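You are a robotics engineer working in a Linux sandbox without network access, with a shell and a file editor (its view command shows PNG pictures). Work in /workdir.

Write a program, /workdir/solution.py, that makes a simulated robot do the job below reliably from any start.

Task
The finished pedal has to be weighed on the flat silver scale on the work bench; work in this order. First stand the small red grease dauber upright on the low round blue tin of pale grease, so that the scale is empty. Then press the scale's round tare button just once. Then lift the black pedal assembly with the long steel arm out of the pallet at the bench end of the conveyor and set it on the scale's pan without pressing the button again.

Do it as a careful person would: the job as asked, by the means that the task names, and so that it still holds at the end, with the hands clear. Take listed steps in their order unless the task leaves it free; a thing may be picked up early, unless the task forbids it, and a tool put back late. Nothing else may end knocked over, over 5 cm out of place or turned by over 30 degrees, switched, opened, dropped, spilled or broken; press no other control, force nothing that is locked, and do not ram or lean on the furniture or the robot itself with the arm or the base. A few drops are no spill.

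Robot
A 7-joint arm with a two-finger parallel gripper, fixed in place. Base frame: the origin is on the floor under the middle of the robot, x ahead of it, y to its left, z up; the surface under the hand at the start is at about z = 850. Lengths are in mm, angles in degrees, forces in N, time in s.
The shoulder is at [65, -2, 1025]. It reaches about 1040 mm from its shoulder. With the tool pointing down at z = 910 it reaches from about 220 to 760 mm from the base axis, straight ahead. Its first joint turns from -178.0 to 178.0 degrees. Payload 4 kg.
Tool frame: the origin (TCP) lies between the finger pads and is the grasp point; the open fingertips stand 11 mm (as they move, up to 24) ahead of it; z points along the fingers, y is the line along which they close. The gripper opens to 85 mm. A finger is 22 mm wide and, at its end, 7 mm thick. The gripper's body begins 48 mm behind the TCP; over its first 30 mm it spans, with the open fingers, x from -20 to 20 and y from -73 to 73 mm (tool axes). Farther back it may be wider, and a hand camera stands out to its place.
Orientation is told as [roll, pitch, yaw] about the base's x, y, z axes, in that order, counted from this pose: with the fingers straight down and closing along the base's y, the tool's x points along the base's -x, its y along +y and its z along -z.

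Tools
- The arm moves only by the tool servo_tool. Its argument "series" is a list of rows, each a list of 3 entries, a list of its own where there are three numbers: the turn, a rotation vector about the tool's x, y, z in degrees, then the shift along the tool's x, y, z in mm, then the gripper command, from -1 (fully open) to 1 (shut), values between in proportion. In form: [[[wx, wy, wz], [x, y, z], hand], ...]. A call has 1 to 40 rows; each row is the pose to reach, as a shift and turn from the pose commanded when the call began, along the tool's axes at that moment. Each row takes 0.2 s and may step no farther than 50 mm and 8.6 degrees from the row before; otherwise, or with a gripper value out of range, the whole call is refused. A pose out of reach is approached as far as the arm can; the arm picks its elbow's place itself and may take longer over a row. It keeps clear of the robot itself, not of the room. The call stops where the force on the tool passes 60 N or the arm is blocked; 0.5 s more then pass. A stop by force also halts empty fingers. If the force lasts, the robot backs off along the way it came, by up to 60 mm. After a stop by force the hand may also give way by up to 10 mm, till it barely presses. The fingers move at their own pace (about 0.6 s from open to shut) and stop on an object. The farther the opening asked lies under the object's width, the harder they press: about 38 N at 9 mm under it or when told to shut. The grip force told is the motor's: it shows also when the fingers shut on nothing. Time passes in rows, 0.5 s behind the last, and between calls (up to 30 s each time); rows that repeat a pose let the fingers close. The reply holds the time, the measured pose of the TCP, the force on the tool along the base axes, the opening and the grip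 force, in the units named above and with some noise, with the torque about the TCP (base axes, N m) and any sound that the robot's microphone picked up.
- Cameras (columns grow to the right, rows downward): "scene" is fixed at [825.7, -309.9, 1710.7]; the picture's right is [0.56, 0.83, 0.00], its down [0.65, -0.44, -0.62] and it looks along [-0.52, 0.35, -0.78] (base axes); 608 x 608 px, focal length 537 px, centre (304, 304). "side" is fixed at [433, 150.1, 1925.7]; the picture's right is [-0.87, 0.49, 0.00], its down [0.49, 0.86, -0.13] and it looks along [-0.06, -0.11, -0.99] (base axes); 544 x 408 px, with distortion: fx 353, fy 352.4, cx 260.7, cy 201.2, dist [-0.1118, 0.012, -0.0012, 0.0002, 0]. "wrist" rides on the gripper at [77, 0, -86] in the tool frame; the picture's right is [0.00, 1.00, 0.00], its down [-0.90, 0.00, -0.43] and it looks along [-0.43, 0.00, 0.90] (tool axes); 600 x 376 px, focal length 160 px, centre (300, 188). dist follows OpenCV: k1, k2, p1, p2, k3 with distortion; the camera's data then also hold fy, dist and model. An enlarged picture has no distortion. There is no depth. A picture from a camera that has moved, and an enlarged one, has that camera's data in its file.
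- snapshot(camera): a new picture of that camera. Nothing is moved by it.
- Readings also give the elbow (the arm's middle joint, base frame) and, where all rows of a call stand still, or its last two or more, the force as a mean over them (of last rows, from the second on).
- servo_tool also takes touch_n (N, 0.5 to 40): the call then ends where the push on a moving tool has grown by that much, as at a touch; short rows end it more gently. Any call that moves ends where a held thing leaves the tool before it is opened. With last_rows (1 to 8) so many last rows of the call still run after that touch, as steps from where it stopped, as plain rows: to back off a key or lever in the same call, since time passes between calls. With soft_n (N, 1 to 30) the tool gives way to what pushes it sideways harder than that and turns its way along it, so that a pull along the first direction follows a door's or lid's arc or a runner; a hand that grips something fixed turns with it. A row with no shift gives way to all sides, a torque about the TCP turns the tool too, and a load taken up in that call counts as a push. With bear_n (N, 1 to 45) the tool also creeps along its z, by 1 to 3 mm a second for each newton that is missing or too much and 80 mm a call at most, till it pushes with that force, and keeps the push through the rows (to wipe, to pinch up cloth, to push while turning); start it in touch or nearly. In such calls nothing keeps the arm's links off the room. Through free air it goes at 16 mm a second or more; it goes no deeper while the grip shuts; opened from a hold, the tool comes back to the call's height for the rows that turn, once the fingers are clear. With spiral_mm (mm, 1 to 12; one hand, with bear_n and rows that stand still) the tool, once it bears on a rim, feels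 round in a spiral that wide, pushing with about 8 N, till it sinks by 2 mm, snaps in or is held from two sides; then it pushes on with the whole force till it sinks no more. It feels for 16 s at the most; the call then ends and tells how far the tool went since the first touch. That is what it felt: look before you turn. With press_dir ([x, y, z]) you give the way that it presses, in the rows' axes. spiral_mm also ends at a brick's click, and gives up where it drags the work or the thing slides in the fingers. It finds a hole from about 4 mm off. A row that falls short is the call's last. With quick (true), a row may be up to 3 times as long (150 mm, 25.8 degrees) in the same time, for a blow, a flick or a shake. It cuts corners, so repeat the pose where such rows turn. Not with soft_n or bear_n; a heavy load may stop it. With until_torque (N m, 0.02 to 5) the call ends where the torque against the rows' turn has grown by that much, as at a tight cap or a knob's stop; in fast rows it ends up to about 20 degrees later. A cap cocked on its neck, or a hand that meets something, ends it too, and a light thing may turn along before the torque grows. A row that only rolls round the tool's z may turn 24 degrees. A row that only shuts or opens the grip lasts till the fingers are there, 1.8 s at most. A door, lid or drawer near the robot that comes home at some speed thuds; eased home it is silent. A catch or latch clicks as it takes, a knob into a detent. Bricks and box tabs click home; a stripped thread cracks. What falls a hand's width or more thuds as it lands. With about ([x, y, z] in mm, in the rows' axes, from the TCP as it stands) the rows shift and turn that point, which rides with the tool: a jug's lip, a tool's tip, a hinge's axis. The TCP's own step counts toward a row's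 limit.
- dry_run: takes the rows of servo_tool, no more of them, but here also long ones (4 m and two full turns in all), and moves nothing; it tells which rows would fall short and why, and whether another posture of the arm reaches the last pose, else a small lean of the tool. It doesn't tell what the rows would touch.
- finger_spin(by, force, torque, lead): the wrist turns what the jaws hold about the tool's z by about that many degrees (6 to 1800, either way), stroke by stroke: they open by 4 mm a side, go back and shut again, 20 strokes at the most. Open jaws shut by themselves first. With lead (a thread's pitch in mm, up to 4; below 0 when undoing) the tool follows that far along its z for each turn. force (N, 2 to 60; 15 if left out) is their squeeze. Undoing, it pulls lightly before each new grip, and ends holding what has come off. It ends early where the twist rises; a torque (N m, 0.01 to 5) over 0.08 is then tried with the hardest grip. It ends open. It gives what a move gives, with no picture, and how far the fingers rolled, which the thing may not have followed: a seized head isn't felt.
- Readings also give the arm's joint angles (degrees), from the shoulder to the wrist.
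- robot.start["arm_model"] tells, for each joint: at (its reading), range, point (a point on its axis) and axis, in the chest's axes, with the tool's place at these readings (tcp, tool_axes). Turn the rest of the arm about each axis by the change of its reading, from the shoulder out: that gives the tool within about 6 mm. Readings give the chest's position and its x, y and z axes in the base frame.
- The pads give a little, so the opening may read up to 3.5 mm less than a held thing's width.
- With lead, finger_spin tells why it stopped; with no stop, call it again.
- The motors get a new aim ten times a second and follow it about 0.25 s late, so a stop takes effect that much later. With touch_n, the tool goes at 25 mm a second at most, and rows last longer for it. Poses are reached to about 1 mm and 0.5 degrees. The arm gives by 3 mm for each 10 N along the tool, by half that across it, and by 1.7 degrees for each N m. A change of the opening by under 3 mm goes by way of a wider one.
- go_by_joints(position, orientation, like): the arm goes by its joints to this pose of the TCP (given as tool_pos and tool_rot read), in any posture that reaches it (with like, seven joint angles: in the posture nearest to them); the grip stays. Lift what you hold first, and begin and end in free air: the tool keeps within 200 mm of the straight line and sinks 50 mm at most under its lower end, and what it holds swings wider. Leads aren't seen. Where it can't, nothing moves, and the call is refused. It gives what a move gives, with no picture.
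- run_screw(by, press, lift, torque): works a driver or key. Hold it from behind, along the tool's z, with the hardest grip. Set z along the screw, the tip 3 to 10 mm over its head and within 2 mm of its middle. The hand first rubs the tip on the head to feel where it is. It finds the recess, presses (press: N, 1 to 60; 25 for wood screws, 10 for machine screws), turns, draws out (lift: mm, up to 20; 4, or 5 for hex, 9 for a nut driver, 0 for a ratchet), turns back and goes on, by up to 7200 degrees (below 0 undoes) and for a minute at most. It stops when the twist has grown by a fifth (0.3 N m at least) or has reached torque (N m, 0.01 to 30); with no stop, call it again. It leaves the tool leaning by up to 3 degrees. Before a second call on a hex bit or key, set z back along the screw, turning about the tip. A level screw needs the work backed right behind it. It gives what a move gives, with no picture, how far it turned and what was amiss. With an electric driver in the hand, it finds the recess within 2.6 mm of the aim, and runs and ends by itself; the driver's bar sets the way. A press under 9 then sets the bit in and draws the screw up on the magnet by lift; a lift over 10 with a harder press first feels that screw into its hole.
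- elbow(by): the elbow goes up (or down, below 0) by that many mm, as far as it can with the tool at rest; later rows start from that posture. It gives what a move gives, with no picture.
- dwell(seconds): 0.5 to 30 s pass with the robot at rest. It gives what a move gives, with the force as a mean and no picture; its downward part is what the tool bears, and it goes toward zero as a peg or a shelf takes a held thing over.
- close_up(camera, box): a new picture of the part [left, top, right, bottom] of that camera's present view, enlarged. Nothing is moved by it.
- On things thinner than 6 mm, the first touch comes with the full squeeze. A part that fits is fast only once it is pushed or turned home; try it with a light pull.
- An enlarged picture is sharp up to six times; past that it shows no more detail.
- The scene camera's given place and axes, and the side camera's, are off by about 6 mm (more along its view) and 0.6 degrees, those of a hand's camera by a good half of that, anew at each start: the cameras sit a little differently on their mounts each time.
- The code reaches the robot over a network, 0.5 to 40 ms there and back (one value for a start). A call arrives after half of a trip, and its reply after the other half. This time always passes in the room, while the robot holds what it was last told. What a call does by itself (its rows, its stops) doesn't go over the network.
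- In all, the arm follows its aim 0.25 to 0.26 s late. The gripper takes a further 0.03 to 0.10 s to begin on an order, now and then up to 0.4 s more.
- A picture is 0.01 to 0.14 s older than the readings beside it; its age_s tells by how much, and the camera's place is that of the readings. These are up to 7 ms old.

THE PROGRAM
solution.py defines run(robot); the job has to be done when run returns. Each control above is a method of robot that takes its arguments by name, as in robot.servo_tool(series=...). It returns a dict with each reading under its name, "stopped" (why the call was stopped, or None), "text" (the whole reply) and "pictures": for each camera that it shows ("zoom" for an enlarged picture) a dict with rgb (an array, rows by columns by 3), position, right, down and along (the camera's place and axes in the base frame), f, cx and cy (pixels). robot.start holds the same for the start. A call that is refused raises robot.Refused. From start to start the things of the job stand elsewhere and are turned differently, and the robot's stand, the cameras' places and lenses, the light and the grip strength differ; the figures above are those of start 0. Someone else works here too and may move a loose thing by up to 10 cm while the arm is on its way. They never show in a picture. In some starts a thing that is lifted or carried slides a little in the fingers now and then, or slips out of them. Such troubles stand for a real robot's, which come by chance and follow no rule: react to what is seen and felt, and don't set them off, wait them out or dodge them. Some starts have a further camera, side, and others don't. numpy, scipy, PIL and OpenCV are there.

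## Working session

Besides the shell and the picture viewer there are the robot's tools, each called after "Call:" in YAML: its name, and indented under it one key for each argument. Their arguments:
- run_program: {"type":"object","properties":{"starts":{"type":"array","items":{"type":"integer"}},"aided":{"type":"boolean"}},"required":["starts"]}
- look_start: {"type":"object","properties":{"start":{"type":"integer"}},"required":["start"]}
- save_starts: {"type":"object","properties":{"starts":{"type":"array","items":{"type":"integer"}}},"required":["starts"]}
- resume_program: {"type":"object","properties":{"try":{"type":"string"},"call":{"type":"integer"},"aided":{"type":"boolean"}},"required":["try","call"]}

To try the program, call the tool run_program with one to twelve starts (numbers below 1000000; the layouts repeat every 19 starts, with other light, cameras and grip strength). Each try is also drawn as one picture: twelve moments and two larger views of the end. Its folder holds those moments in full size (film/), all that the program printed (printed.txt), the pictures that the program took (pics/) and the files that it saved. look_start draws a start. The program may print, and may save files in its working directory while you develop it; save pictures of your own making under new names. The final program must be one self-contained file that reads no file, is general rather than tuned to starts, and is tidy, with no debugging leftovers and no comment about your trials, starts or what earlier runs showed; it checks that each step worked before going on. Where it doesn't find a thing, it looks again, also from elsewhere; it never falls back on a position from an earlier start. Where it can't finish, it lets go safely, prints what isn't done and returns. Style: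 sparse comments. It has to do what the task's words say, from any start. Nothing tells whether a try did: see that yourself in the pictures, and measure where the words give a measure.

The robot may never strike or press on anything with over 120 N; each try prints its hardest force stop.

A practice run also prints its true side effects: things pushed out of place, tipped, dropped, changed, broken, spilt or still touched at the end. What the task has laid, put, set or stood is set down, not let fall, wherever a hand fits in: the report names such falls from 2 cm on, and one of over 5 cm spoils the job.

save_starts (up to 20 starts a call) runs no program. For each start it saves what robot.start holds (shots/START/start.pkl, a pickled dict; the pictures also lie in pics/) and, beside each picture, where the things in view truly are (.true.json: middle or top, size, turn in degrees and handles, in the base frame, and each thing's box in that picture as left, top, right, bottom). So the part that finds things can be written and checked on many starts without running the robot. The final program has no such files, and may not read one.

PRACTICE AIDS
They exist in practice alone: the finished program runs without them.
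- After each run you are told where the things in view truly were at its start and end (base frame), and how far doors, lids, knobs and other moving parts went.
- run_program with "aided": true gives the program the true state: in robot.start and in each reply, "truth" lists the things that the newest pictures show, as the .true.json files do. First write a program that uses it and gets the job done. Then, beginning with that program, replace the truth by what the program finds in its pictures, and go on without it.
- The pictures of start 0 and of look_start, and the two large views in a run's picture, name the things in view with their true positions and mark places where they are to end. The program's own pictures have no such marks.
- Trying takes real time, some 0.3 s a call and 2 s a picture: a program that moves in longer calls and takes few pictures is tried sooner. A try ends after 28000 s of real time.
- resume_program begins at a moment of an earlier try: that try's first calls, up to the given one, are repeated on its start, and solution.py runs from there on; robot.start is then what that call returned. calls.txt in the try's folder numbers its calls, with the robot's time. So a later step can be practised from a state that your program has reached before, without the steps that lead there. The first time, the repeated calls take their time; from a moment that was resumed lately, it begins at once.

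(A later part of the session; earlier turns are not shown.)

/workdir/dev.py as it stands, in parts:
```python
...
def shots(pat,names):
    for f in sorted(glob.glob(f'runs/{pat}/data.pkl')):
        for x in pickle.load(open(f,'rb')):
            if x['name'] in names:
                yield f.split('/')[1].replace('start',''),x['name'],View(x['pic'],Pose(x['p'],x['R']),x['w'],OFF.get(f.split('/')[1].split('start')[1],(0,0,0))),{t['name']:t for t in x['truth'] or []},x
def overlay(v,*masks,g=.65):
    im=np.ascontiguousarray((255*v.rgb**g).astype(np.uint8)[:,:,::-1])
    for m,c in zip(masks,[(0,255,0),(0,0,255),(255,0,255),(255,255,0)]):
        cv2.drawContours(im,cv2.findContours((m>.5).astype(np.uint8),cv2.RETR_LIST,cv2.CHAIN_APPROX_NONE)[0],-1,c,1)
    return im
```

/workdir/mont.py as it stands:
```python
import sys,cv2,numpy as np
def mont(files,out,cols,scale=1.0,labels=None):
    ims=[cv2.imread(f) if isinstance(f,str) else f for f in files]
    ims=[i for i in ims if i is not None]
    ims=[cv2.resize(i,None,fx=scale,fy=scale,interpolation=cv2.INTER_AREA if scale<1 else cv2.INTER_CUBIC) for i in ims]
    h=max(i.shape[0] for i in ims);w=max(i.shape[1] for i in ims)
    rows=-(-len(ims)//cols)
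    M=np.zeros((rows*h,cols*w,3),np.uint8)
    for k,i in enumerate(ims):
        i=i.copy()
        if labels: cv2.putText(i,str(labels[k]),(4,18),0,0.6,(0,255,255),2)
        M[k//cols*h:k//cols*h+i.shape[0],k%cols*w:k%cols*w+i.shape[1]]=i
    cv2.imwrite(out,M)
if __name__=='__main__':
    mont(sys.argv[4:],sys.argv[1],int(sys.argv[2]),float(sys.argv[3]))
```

View /workdir/v/m.png

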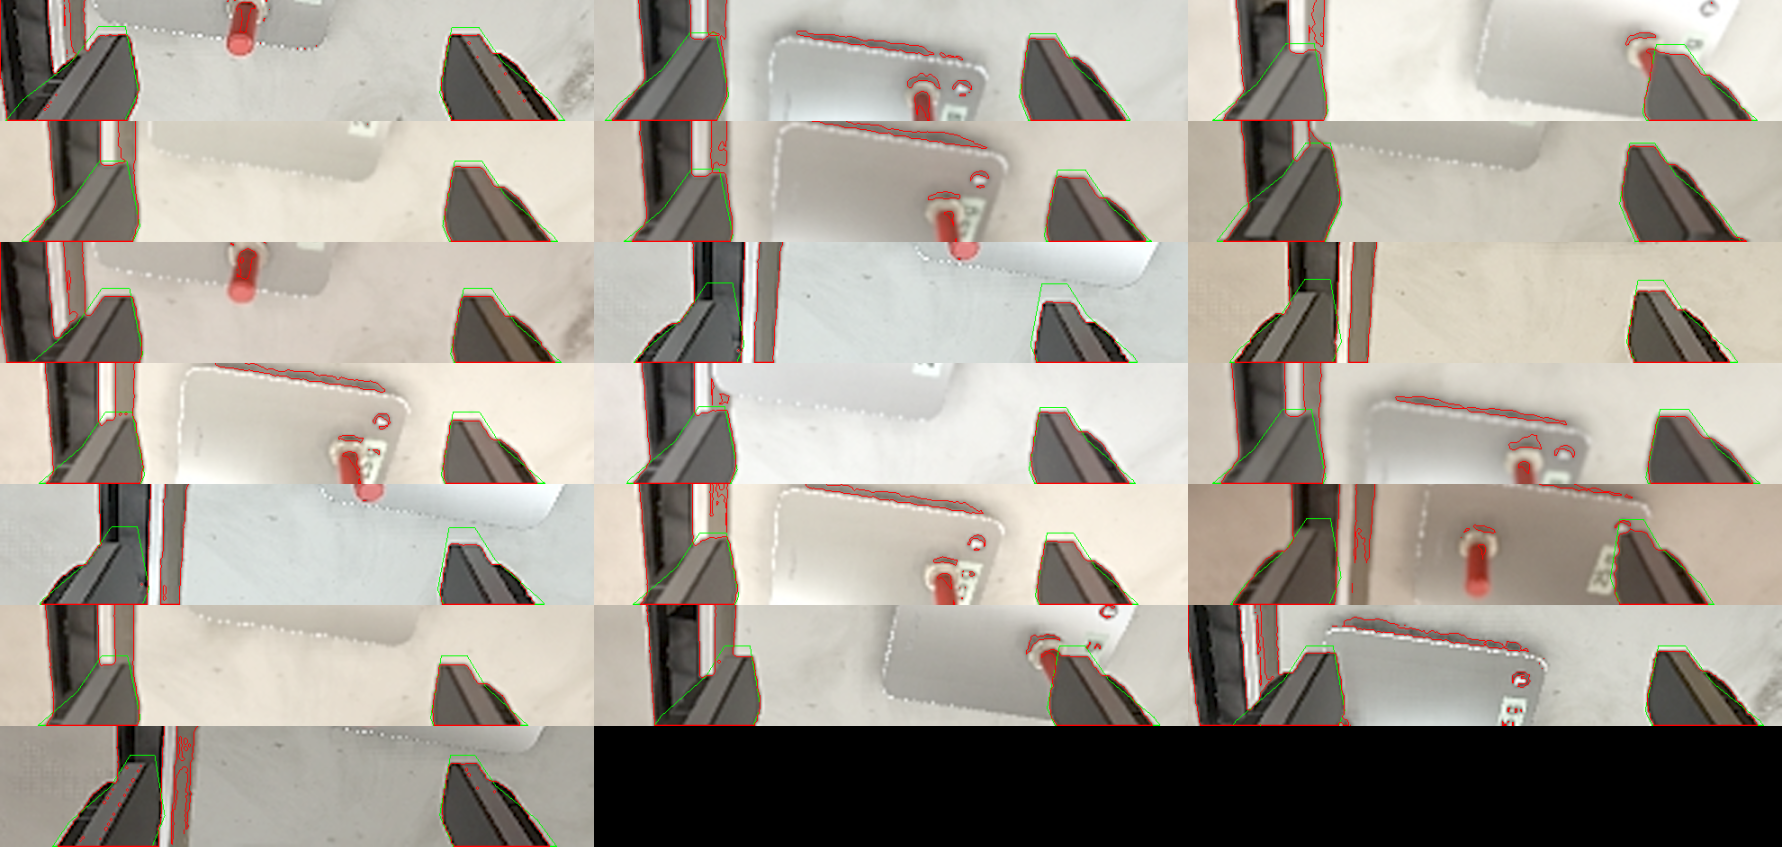

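```bash
cd /workdir && ls && cat core.py && cat dev.py
```

```text
aided.py
aided2.py
aided3.py
avg.py
base.py
base2.py
cols.py
core.py
dev.py
exp.py
fitmodel.py
g.py
mont.py
off.pkl
pics
runs
shots
solution.py
start0
summ.py
t.py
tq.py
tri.py
v
vd.py
import itertools
from collections import namedtuple

import cv2
import numpy as np
from scipy.ndimage import maximum_filter
from scipy.optimize import minimize
from scipy.spatial.transform import Rotation

UP = np.array([0.0, 0.0, 1.0])
DOWN = np.diag([-1.0, 1.0, -1.0])
BENCH_Z, PAN_Z, BUTTON_Z, TIN_Z, NEST_Z = 850.0, 868.0, 871.0, 874.0, 897.0

Pose = namedtuple("Pose", "at axes")


def unit(v):
    return v / np.linalg.norm(v)


def gap(a, b):
    return np.linalg.norm((a - b)[:2])


def turned(yaw, pitch=0.0, roll=0.0):
    return Rotation.from_euler("ZYX", [yaw, pitch, roll], degrees=True).as_matrix()


def heading(v):
    return np.degrees(np.arctan2(v[1], v[0]))


def box(x0, x1, y0, y1, z0, z1):
    return np.array(list(itertools.product((x0, x1), (y0, y1), (z0, z1))), float)


def cylinder(radius, z0, z1):
    angles = np.linspace(0, 2 * np.pi, 24, endpoint=False)
    return np.array([[radius * np.cos(a), radius * np.sin(a), z] for a in angles for z in (z0, z1)])


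def placed(solids, pose):
    return [solid @ pose.axes.T + pose.at for solid in solids]


def mirrored(solids):
    return solids + [solid * [1, -1, 1] for solid in solids]


def ramp(values, low, high):
    return np.clip((values - low) / (high - low), 0, 1).astype(np.float32)


DAUBER_HANDLE = [np.vstack([cylinder(11, 10, 67), cylinder(8, 67, 70)])]
DAUBER_FOOT = [cylinder(18, 0, 10)]
PEDAL_BODY = [box(-76, 55, -7, 90, 0, 8), box(-64, 51, -98, 100, 0, 7), box(40, 75, -97, -20, 0, 9),
              box(-26, -8, -89, 48, 0, 83), box(-26, 44, -75, -46, 0, 114), box(10, 50, -3, 47, 0, 98),
              box(20, 49, -50, 72, 0, 80)]
PEDAL_PAD = [box(-168, -98, 243, 313, 125, 135)]
PEDAL_ARM = [box(-15, 1, -82, 115, 58, 110)]
OPEN_FINGERS = mirrored([box(-11, 11, 42.5, 49.5, -27, 11),
                         np.vstack([box(-7, 7, 46, 52, -27, 3), box(-7, 7, 46, 57, -27, -12)])])


def gripper_solids(opening):
    half, tip = opening / 2, 24 - 13 * (opening / 85) ** 2
    return mirrored([box(-13, 14, half - 2, half + 14, tip - 40, tip + 2),
                     box(-16, 14, half - 1, half + 34, tip - 60, tip - 34),
                     box(-20, 20, half / 2, half + 42, -90, tip - 48), box(-30, 24, 0, 38, -100, -56)])


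class View:
    def __init__(self, picture, hand, opening, offset=(0, 0, 0)):
        self.rgb = picture["rgb"].astype(np.float32) / 255
        self.hue, self.sat, self.val = cv2.split(cv2.cvtColor(self.rgb, cv2.COLOR_RGB2HSV))
        self.eye = np.array(picture["position"], float) + hand.axes @ offset
        self.axes = np.array([picture["right"], picture["down"], picture["along"]], float)
        self.focal = picture["f"]
        self.centre = np.array([picture["cx"], picture["cy"]]) - 0.5
        self.free = 1 - self.draw(placed(gripper_solids(opening), hand)).astype(np.float32)

    def pixels(self, points):
        local = (points - self.eye) @ self.axes.T
        return self.centre + self.focal * local[..., :2] / np.maximum(local[..., 2:], 1.0)

    def point(self, pixel, z):
        ray = np.append((np.array(pixel) - self.centre) / self.focal, 1) @ self.axes
        return self.eye + ray * (z - self.eye[2]) / min(ray[2], -1e-3)

    def draw(self, solids):
        mask = np.zeros(self.rgb.shape[:2], np.uint8)
        for solid in solids:
            corners = np.round(np.clip(self.pixels(solid), -1e4, 1e4) * 16).astype(np.int32)
            cv2.fillConvexPoly(mask, cv2.convexHull(corners), 1, shift=4)
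        return mask

    def sample(self, image, points):
        uv = np.clip(self.pixels(points), -1e4, 1e4).astype(np.float32)
        return cv2.remap(image, uv[..., 0], uv[..., 1], cv2.INTER_LINEAR)

    def colour(self, hue, spread, sat):
        off = np.abs((self.hue - hue + 180) % 360 - 180)
        return ramp(off, spread + 3, spread - 3) * ramp(self.sat, sat - 0.1, sat + 0.1) * ramp(self.val, 0.06, 0.12)

    def red(self):
        return self.colour(2, 14, 0.42)

    def dark(self):
        light = np.percentile(self.val[self.free > 0], 75)
        return ramp(self.val, 0.65 * light, 0.4 * light)


def grid(centre, z, half, step):
    ticks = np.arange(-half, half + step / 2, step)
    return np.stack(np.broadcast_arrays(centre[0] + ticks[None, :], centre[1] + ticks[:, None], z), -1)


def ring(inner, outer, step):
    radius = np.linalg.norm(grid((0, 0), 0, np.ceil(outer / step) * step, step), axis=-1)
    kernel = ramp(radius, inner - step / 2, inner + step / 2) if inner else 1
    return kernel * ramp(radius, outer + step / 2, outer - step / 2)


def local_mean(image, valid, kernel):
    """Mean of the visible part under the kernel, and how large that part is."""
    kernel = kernel / kernel.sum()
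    seen = cv2.filter2D(valid, -1, kernel, borderType=cv2.BORDER_CONSTANT)
    return cv2.filter2D(image * valid, -1, kernel, borderType=cv2.BORDER_CONSTANT) / np.maximum(seen, 0.02), seen


def peaks(score, least, size, count):
    found = np.argwhere((score >= least) & (score == maximum_filter(score, size)))
    return sorted(map(tuple, found), key=lambda index: -score[index])[:count]


def fit(sights, model, start, steps, rounds=2):
    """Model parameters whose outline best covers the evidence of (view, evidence, valid), and the overlap."""
    weights = [(1 - 2 * evidence) * valid for _, evidence, valid in sights]

    def cost(q):
        solids = model(q)
        masks = [view.draw(solids) for view, _, _ in sights]
        return sum(cv2.mean(weight, mask)[0] * cv2.countNonZero(mask) for weight, mask in zip(weights, masks))

    q, steps = np.array(start, float), np.array(steps, float)
    for k in range(rounds):
        simplex = np.vstack([np.zeros(len(q)), np.eye(len(q)) * (-0.5) ** k])
        q = q + steps * minimize(lambda s: cost(q + s * steps), simplex[0], method="Nelder-Mead",
                                 options=dict(initial_simplex=simplex, xatol=0.03, fatol=np.inf)).x
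    both = either = 0.0
    for view, evidence, valid in sights:
        mask = view.draw(model(q))
        margin = 2 * int(np.sqrt(mask.sum()) / 12) + 3
        around = cv2.dilate(mask, np.ones((margin, margin))) * valid
        both += (evidence * mask * valid).sum()
        either += (np.maximum(evidence, mask) * around).sum()
    return q, both / max(either, 1)


def camera_offset(view, hand):
    """How far the camera sits from its given place, judged by the open fingertips."""
    sight = (view, view.dark(), np.ones_like(view.val))
    shift, overlap = fit([sight], lambda q: placed(OPEN_FINGERS, Pose(hand.at - hand.axes @ q, hand.axes)),
                         [0, 0, 0], [2, 2, 2])
    return shift, overlap


def red_spots(view):
    """Places of red things of about the dauber's size."""
    count, _, stats, centres = cv2.connectedComponentsWithStats((view.red() > 0.5).astype(np.uint8))
    spots = []
    for area, centre in zip(stats[1:, cv2.CC_STAT_AREA], centres[1:]):
        at = view.point(centre, PAN_Z + 40)
        size = area * (((at - view.eye) @ view.axes[2]) / view.focal) ** 2
        if area >= 15 and 200 < size < 3000:
            spots.append(at)
    return spots


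def standing_dauber(view, spot):
    sight = (view, view.red(), view.free)
    model = lambda q: placed(DAUBER_HANDLE, Pose(q[:3], np.eye(3)))
    ray = (spot - view.eye) / (spot[2] - view.eye[2])
    return fit([sight], lambda q: model(np.array([q[0], q[1], PAN_Z]) + ray * q[2]), [*spot[:2], 0], [3, 3, 8]), ray


def tin_in(view, near, half):
    step = 2 if half > 150 else 1
    points = grid(near, TIN_Z, half, step)
    valid = view.sample(view.free * (1 - view.red()), points)
    grease = view.sample(view.colour(38, 10, 0.38), points)
    inside, seen = local_mean(grease, valid, ring(20, 39, step))
    outside, _ = local_mean(grease, valid, ring(42, 52, step))
    score = (inside - outside) * (seen > 0.3)
    return [(points[i], score[i]) for i in peaks(score, 0.3, 15, 2)]


def scale_in(view, near, half):
    step = 1.5 if half > 150 else 0.75
    points = grid(near, BUTTON_Z, half, step)
    light = np.log(view.val + 0.02)
    valid, flat = view.sample(view.free, points), view.sample(light, points)
    disc, seen = local_mean(flat, valid, ring(4, 9.5, step))
    around, _ = local_mean(flat, valid, ring(10.5, 15, step))
    darkness = (around - disc) * (seen > 0.8)
    green = (view.rgb @ np.float32([-0.5, 1, -0.5])) / (view.val + 0.05)
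    panel = grid((0, 0), 0, 36, 2).reshape(-1, 3)
    edge = np.maximum(np.abs(panel[:, 0]) - 30, np.abs(panel[:, 1]) - 12)
    panel, inner = panel[np.abs(edge) < 6.5] + [55, 0, PAN_Z - BUTTON_Z], edge[np.abs(edge) < 6.5] < 0.5
    yaws = np.arange(-180, 180, 1.0)
    fan = np.array([panel @ turned(yaw).T for yaw in yaws])
    found = []
    for index in peaks(darkness, 0.12, 9, 25):
        tint, shown = view.sample(green, points[index] + fan), view.sample(view.free, points[index] + fan)
        mean = lambda part: (tint * shown)[:, part].sum(1) / np.maximum(shown[:, part].sum(1), 0.6 * part.sum())
        contrast = (mean(inner) - mean(~inner)) * (shown.mean(1) > 0.6)
        found.append((contrast.max(), darkness[index], points[index], yaws[contrast.argmax()]))
    return sorted(found, key=lambda f: -f[0])[:2]
import pickle,glob
np.set_printoptions(precision=2,suppress=True,linewidth=200)
from mont import mont
OFF={}
def shots(pat,names):
    for f in sorted(glob.glob(f'runs/{pat}/data.pkl')):
        for x in pickle.load(open(f,'rb')):
            if x['name'] in names:
                yield f.split('/')[1].replace('start',''),x['name'],View(x['pic'],Pose(x['p'],x['R']),x['w'],OFF.get(f.split('/')[1].split('start')[1],(0,0,0))),{t['name']:t for t in x['truth'] or []},x
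def overlay(v,*masks,g=.65):
    im=np.ascontiguousarray((255*v.rgb**g).astype(np.uint8)[:,:,::-1])
    for m,c in zip(masks,[(0,255,0),(0,0,255),(255,0,255),(255,255,0)]):
        cv2.drawContours(im,cv2.findContours((m>.5).astype(np.uint8),cv2.RETR_LIST,cv2.CHAIN_APPROX_NONE)[0],-1,c,1)
    return im
```

```bash
cd /workdir && cat base2.py && cat aided3.py
```

```text
import numpy as np, cv2, pickle
from scipy.spatial.transform import Rotation as Rot
np.set_printoptions(precision=2,suppress=True,linewidth=200)
DOWN = np.diag([-1.0, 1.0, -1.0]); UP=np.array([0,0,1.])
SH=np.array([60,0,1025.])
def tool(yaw,tilt=0,roll=0):
    return Rot.from_euler('ZYX',[yaw,-tilt,roll],degrees=True).as_matrix()@DOWN
def reach(p,R): return np.linalg.norm(np.array(p)-309.5*R[:,2]-SH)
def azim(p): return np.degrees(np.arctan2(p[1],p[0]-60))
def lean(*ps):
    for t in range(0,40,2):
        if all(reach(p,tool(azim(p)-30,t))<695 for p in ps): return t
    return 40
class Arm:
    def __init__(s,robot):
        s.r=robot; s.opening=85; s.take(robot.start)
    def take(s,rep):
        s.last=rep; s.p=np.array(rep['tool_pos'],float)
        s.R=Rot.from_euler('xyz',rep['tool_rot'],degrees=True).as_matrix()@DOWN
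        s.F=np.array(rep.get('mean force',rep['force'])); s.T=np.array(rep['wrist_torque']); s.w=rep['grip_width']
        return rep
    def shift(s,d=(0,0,0),w=(0,0,0),step=40,turn=7.5,hold=1,opening=None,**kw):
        if opening is not None: s.opening=opening
        d=s.R.T@np.array(d,float); w=s.R.T@np.array(w,float)
        n=int(min(40-hold,max(1,np.ceil(np.linalg.norm(d)/step),np.ceil(np.linalg.norm(w)/turn))))
        rows=[[(w*k/n).tolist(),(d*k/n).tolist(),1-2*s.opening/85] for k in list(range(1,n+1))+[n]*hold]
        return s.take(s.r.servo_tool(series=rows,**kw))
    def go(s,p,R=None,**kw):
        w=(0,0,0) if R is None else Rot.from_matrix(R@s.R.T).as_rotvec(degrees=True)
        return s.shift(np.array(p)-s.p,w,**kw)
import numpy as np, cv2, pickle
from scipy.spatial.transform import Rotation as Rot
np.set_printoptions(precision=2,suppress=True,linewidth=200)
DOWN = np.diag([-1.0, 1.0, -1.0]); UP=np.array([0,0,1.])
SH=np.array([60,0,1025.])
def tool(yaw,tilt=0,roll=0):
    return Rot.from_euler('ZYX',[yaw,-tilt,roll],degrees=True).as_matrix()@DOWN
def reach(p,R): return np.linalg.norm(np.array(p)-309.5*R[:,2]-SH)
def azim(p): return np.degrees(np.arctan2(p[1],p[0]-60))
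def lean(*ps):
    for t in range(0,40,2):
        if all(reach(p,tool(azim(p)-30,t))<695 for p in ps): return t
    return 40
class Arm:
    def __init__(s,robot):
        s.r=robot; s.opening=85; s.take(robot.start)
    def take(s,rep):
        s.last=rep; s.p=np.array(rep['tool_pos'],float)
        s.R=Rot.from_euler('xyz',rep['tool_rot'],degrees=True).as_matrix()@DOWN
        s.F=np.array(rep.get('mean force',rep['force'])); s.T=np.array(rep['wrist_torque']); s.w=rep['grip_width']
        return rep
    def shift(s,d=(0,0,0),w=(0,0,0),step=40,turn=7.5,hold=1,opening=None,**kw):
        if opening is not None: s.opening=opening
        d=s.R.T@np.array(d,float); w=s.R.T@np.array(w,float)
        n=int(min(40-hold,max(1,np.ceil(np.linalg.norm(d)/step),np.ceil(np.linalg.norm(w)/turn))))
        rows=[[(w*k/n).tolist(),(d*k/n).tolist(),1-2*s.opening/85] for k in list(range(1,n+1))+[n]*hold]
        return s.take(s.r.servo_tool(series=rows,**kw))
    def go(s,p,R=None,**kw):
        w=(0,0,0) if R is None else Rot.from_matrix(R@s.R.T).as_rotvec(degrees=True)
        return s.shift(np.array(p)-s.p,w,**kw)
def run(robot):
    a=Arm(robot); held=[None]; K={}; data=[]; L=open('log.txt','w',buffering=1)
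    def upd(r,name):
        T={t['name']:t for t in r.get('truth',[])}
        for n in ['grease dauber','grease tin','parts scale pan','parts scale tare button','pedal assembly']:
            if n in T:
                c=np.array(T[n].get('centre',T[n].get('top')))
                if n in K and np.linalg.norm(c-K[n])>3: print('   moved',n,K[n],c,T[n].get('tilt'),T[n].get('yaw'),'at',name,file=L)
                K[n]=c
        return T
    def shot(name,X=None,half=100):
        if X is None: r=robot.snapshot(camera='wrist')
        else:
            d=a.R.T@(np.array(X)-a.p)-[77,0,-86]; z=d@[-.4305,0,.9026]
            uv=np.array([300+160.4*d[1]/z,188+160.4*(d@[-.9026,0,-.4305])/z]); h=min(188,half*160.4/z)
            u=np.clip(uv[0],h*1.596,600-h*1.596); v=np.clip(uv[1],h,376-h)
            r=robot.close_up(camera='wrist',box=[int(max(0,u-h*1.596)),int(max(0,v-h)),int(min(600,u+h*1.596)),int(min(376,v+h))])
        T=upd(r,name)
        data.append(dict(name=name,pic=list(r['pictures'].values())[0],truth=r.get('truth'),p=a.p.copy(),R=a.R.copy(),w=a.w))
        pickle.dump(data,open('data.pkl','wb'))
        return T
    def lg(n,r):
        odd=[l[:50] for l in r['text'].split('\n') if l.startswith(('heard','stopped','out of'))]
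        T={t['name']:t for t in r.get('truth',[])}.get(held[0])
        print(n,r['t'],a.p,a.F.round(1),a.T,a.w,r['finger_force'],odd or '','REL %s %s'%((np.array(T['centre'])-a.p).round(),T['tilt']) if T else '',file=L); return r
    def lost(n):
        print('LOST',n,a.last['t'],a.p); robot.dwell(seconds=1); shot('lost'); upd(robot.snapshot(camera='scene'),'lost'); print(K['grease dauber'],K['pedal assembly'])
    upd(robot.start,'start')
    lg('up',a.go([a.p[0],a.p[1],max(a.p[2],1130)]))
    lg('survey',a.go([360,400,1130.],tool(10,0))); shot('survey')
    for attempt in range(4):
        D=K['grease dauber'];G=K['grease tin']; t=lean(D+[0,0,100],G+[0,0,130])
        R=tool(azim(D)-30,t)
        lg('hover',a.go(D+[0,0,22]-110*R[:,2],R,opening=70))
        lg('near',a.go(D+[0,0,22]-50*R[:,2],R,step=20)); shot('dauber_near',D,130)
        if np.linalg.norm(K['grease dauber']-D)>5: continue
        lg('down',a.go(D+[0,0,20],step=15)); shot('dauber_in',D,70)
        if np.linalg.norm(K['grease dauber']-D)>5: continue
        held[0]='grease dauber'; lg('shut',a.shift(opening=0,hold=3))
        r=lg('lift',a.shift([0,0,22],step=10,hold=2))
        if a.w<10: return lost('dauber lift')
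        for k in range(3):
            G=K['grease tin']
            r=lg('go',a.go([G[0],G[1],a.p[2]],tool(azim(G)-30,t),step=20,hold=2)); shot('tin_held',G,90)
            if a.w<10 or r['stopped']: return lost('dauber carry')
            if np.linalg.norm(K['grease tin']-G)<5: break
        lg('touch',a.shift([0,0,-35],step=2,touch_n=3))
        if a.w<10: return lost('dauber set')
        held[0]=None; lg('open',a.shift(opening=60,hold=2))
        lg('up',a.shift(-70*a.R[:,2],step=20)); shot('placed')
        break
    for k in range(3):
        B=K['parts scale tare button']; t=lean(B+[0,0,130]); R=tool(azim(B)-30,t)
        lg('hover',a.go([B[0],B[1],1000],R)); shot('scale_far',B+[40,-50,0],130)
        if np.linalg.norm(K['parts scale tare button']-B)<5: break
    B=K['parts scale tare button'];R=tool(azim(B)-30,lean(B+[0,0,40]))
    lg('near',a.go(B+[0,0,25]-22*R[:,2],R,opening=0,hold=2))
    lg('near',a.go(B+[0,0,15]-22*R[:,2],R))
    lg('press',a.shift([0,0,-22],step=1.5,touch_n=8))
    lg('up',a.shift([0,0,100],step=20))
    P=K['pedal assembly']; g=P+[-7,54,34]
    lg('up',a.go([a.p[0]*0.8,a.p[1]*0.8,1100]))
    R=tool(-90,-15)
    lg('over',a.go([g[0],g[1]-40,1110],R,opening=85)); shot('pedal_far')
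    P=K['pedal assembly']; g=P+[-7,54,34]
    lg('over',a.go(P+[-7,72,95],R,opening=85,hold=2)); shot('pedal_near')
    lg('over',a.go(P+[-7,72,80],R,opening=26,hold=2)); F0=a.F.copy()
    lg('down',a.go(P+[-7,72,55],R,step=4,touch_n=8))
    lg('centre',a.shift(opening=0,hold=7,soft_n=1)); x=a.p.copy(); R=a.R.copy()
    lg('open',a.shift(opening=15,hold=2))
    lg('slide',a.go([x[0],g[1],g[2]],R,step=3,touch_n=10,hold=1))
    lg('shut',a.shift(opening=0,hold=7,soft_n=1)); z0=a.p[2]; shot('pedal_grip'); held[0]='pedal assembly'
    lg('take',a.shift([0.5,0,7],[0,0.9,0],step=2,hold=3))
    for k in range(25):
        f=(a.F-F0)
        if a.w<5: return lost('pedal pins')
        if a.p[2]-z0>30: break
        if f[2]<-17.5:
            lg('ease',a.shift([0.5*f[0],0.3*f[1],-2],[0,np.clip((a.T[1]+0.17)*3,-.7,.7),1.7*a.T[2]],hold=3))
        else: lg('rise',a.shift([0.4*f[0],0.3*f[1],10],step=1,hold=3,touch_n=4))
    else: print('JAM'); shot('jam'); return
    shot('pedal_free')
    r=lg('lift',a.shift([0,0,z0+70-a.p[2]],step=15,hold=3))
    if a.w<5 or r['stopped']: return lost('pedal lift')
    r=lg('lift',a.go([min(a.p[0],540),a.p[1],z0+150],step=15,hold=3))
    if a.w<5 or r['stopped']: return lost('pedal lift')
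    shot('pedal_high')
    r=lg('over',a.shift([0,150,0],step=20,hold=1))
    if a.w<5 or r['stopped']: return lost('pedal over')
    r=lg('over',a.shift([0,150,0],step=20,hold=1))
    if a.w<5 or r['stopped']: return lost('pedal over')
    S=K['parts scale pan'];q=S+[-7,54-22,92]
    r=lg('carry',a.go([q[0],q[1],1010],step=20,hold=3))
    if a.w<5 or r['stopped']: return lost('pedal carry')
    shot('pedal_over')
    lg('touch',a.shift([0,0,-70],step=2,touch_n=11))
    lg('rest',a.shift(hold=3)); held[0]=None
    lg('open',a.shift(opening=15,hold=2))
    lg('up',a.shift([0,0,50],step=10)); lg('open',a.shift([0,-40,30],opening=85)); shot('end')
    print('done',K['pedal assembly']-K['parts scale pan'])
```

View /workdir/start0/pics/000_scene.png

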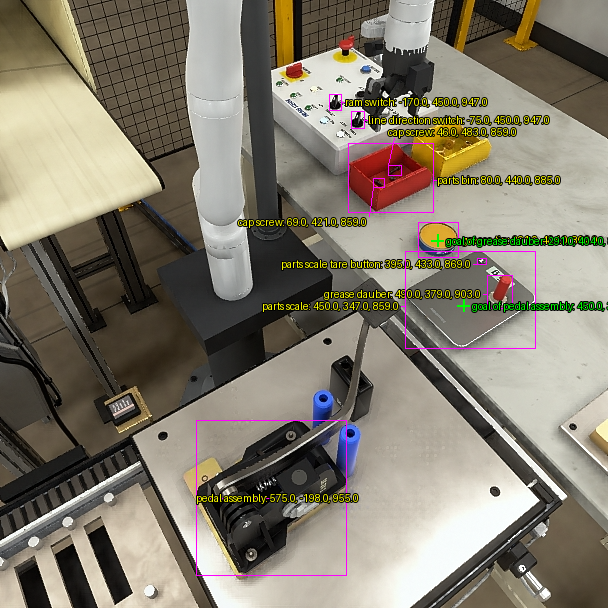

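```bash
cd /workdir && cat mont.py && cat > t.py <<'E'
exec(open('core.py').read()); exec(open('dev.py').read())
ims=[]
for n,s,v,T,x in shots('01[35]_*',['survey']):
    print(n,x['p'],[(k[:14],np.round(t.get('centre',t.get('top'))).astype(int).tolist()) for k,t in T.items() if k in('grease dauber','grease tin','parts scale tare button')])
    ims.append(overlay(v,v.free,g=1))
cv2.imwrite('v/a.png',np.vstack([np.hstack(ims[i:i+2]) for i in range(0,6,2)]))
E
python t.py
```

```text
import sys,cv2,numpy as np
def mont(files,out,cols,scale=1.0,labels=None):
    ims=[cv2.imread(f) if isinstance(f,str) else f for f in files]
    ims=[i for i in ims if i is not None]
    ims=[cv2.resize(i,None,fx=scale,fy=scale,interpolation=cv2.INTER_AREA if scale<1 else cv2.INTER_CUBIC) for i in ims]
    h=max(i.shape[0] for i in ims);w=max(i.shape[1] for i in ims)
    rows=-(-len(ims)//cols)
    M=np.zeros((rows*h,cols*w,3),np.uint8)
    for k,i in enumerate(ims):
        i=i.copy()
        if labels: cv2.putText(i,str(labels[k]),(4,18),0,0.6,(0,255,255),2)
        M[k//cols*h:k//cols*h+i.shape[0],k%cols*w:k%cols*w+i.shape[1]]=i
    cv2.imwrite(out,M)
if __name__=='__main__':
    mont(sys.argv[4:],sys.argv[1],int(sys.argv[2]),float(sys.argv[3]))
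013_19 [ 361.1  400.9 1131.6] [('grease dauber', [490, 379, 903]), ('grease tin', [291, 404, 862]), ('parts scale ta', [395, 433, 869])]
013_20 [ 358.5  398.4 1130.5] [('grease dauber', [439, 442, 903]), ('grease tin', [183, 316, 862]), ('parts scale ta', [345, 546, 869])]
013_21 [ 360.   401.8 1129.3] [('grease dauber', [430, 470, 903]), ('grease tin', [175, 419, 862]), ('parts scale ta', [345, 638, 869])]
013_22 [ 360.6  399.5 1130.3] [('grease dauber', [411, 421, 903]), ('grease tin', [291, 532, 862]), ('parts scale ta', [395, 482, 869])]
013_23 [ 361.1  400.8 1129.5] [('grease dauber', [401, 510, 903]), ('grease tin', [199, 532, 862]), ('parts scale ta', [313, 566, 869])]
013_24 [ 359.6  398.3 1129.3] [('grease dauber', [449, 460, 903]), ('grease tin', [321, 285, 862]), ('parts scale ta', [445, 593, 869])]
013_25 [ 358.4  400.5 1130.5] [('grease dauber', [560, 490, 903]), ('grease tin', [321, 481, 862]), ('parts scale ta', [520, 516, 869])]
013_26 [ 360.9  399.4 1128.7] [('grease dauber', [414, 588, 903]), ('grease tin', [201, 360, 862]), ('parts scale ta', [395, 626, 869])]
013_27 [ 359.1  400.8 1130.8] [('grease dauber', [408, 311, 903]), ('grease tin', [231, 446, 862]), ('parts scale ta', [395, 456, 869])]
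013_28 [ 359.3  399.6 1129.5] [('grease dauber', [443, 435, 903]), ('grease tin', [235, 675, 862]), ('parts scale ta', [395, 577, 869])]
013_29 [ 360.4  400.2 1129.7] [('grease dauber', [573, 475, 903]), ('grease tin', [223, 485, 862]), ('parts scale ta', [563, 516, 869])]
013_30 [ 360.6  400.3 1129.2] [('grease dauber', [540, 428, 903]), ('grease tin', [290, 371, 862]), ('parts scale ta', [499, 566, 869])]
015_21 [ 359.2  401.9 1129.8] [('grease dauber', [430, 470, 903]), ('grease tin', [175, 419, 862]), ('parts scale ta', [345, 638, 869])]
015_23 [ 361.6  400.8 1130.4] [('grease dauber', [401, 510, 903]), ('grease tin', [199, 532, 862]), ('parts scale ta', [313, 566, 869])]
015_25 [ 358.4  400.5 1129.7] [('grease dauber', [560, 490, 903]), ('grease tin', [321, 481, 862]), ('parts scale ta', [520, 516, 869])]
015_29 [ 359.9  400.5 1129.7] [('grease dauber', [573, 475, 903]), ('grease tin', [223, 485, 862]), ('parts scale ta', [563, 516, 869])]
015_30 [ 360.3  400.  1129.7] [('grease dauber', [540, 428, 903]), ('grease tin', [290, 371, 862]), ('parts scale ta', [499, 566, 869])]
015_31 [ 364.3  401.5 1132.4] [('grease dauber', [627, 471, 903]), ('grease tin', [187, 327, 862]), ('parts scale ta', [552, 516, 869])]
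015_32 [ 361.4  401.5 1130.5] [('grease dauber', [398, 438, 903]), ('grease tin', [225, 331, 862]), ('parts scale ta', [364, 516, 869])]
015_33 [ 360.   400.2 1130.8] [('grease dauber', [354, 619, 903]), ('grease tin', [171, 470, 862]), ('parts scale ta', [345, 717, 869])]
015_34 [ 361.7  399.1 1132. ] [('grease dauber', [496, 574, 903]), ('grease tin', [292, 715, 862]), ('parts scale ta', [445, 619, 869])]
015_35 [ 359.3  308.1 1147.2] [('grease dauber', [467, 493, 903]), ('grease tin', [288, 451, 862]), ('parts scale ta', [395, 619, 869])]
015_36 [ 361.2  400.8 1130.7] [('grease dauber', [650, 289, 903]), ('grease tin', [232, 290, 862]), ('parts scale ta', [552, 466, 869])]
015_37 [ 357.3  401.9 1128.4] [('grease dauber', [506, 478, 903]), ('grease tin', [247, 515, 862]), ('parts scale ta', [451, 516, 869])]
```

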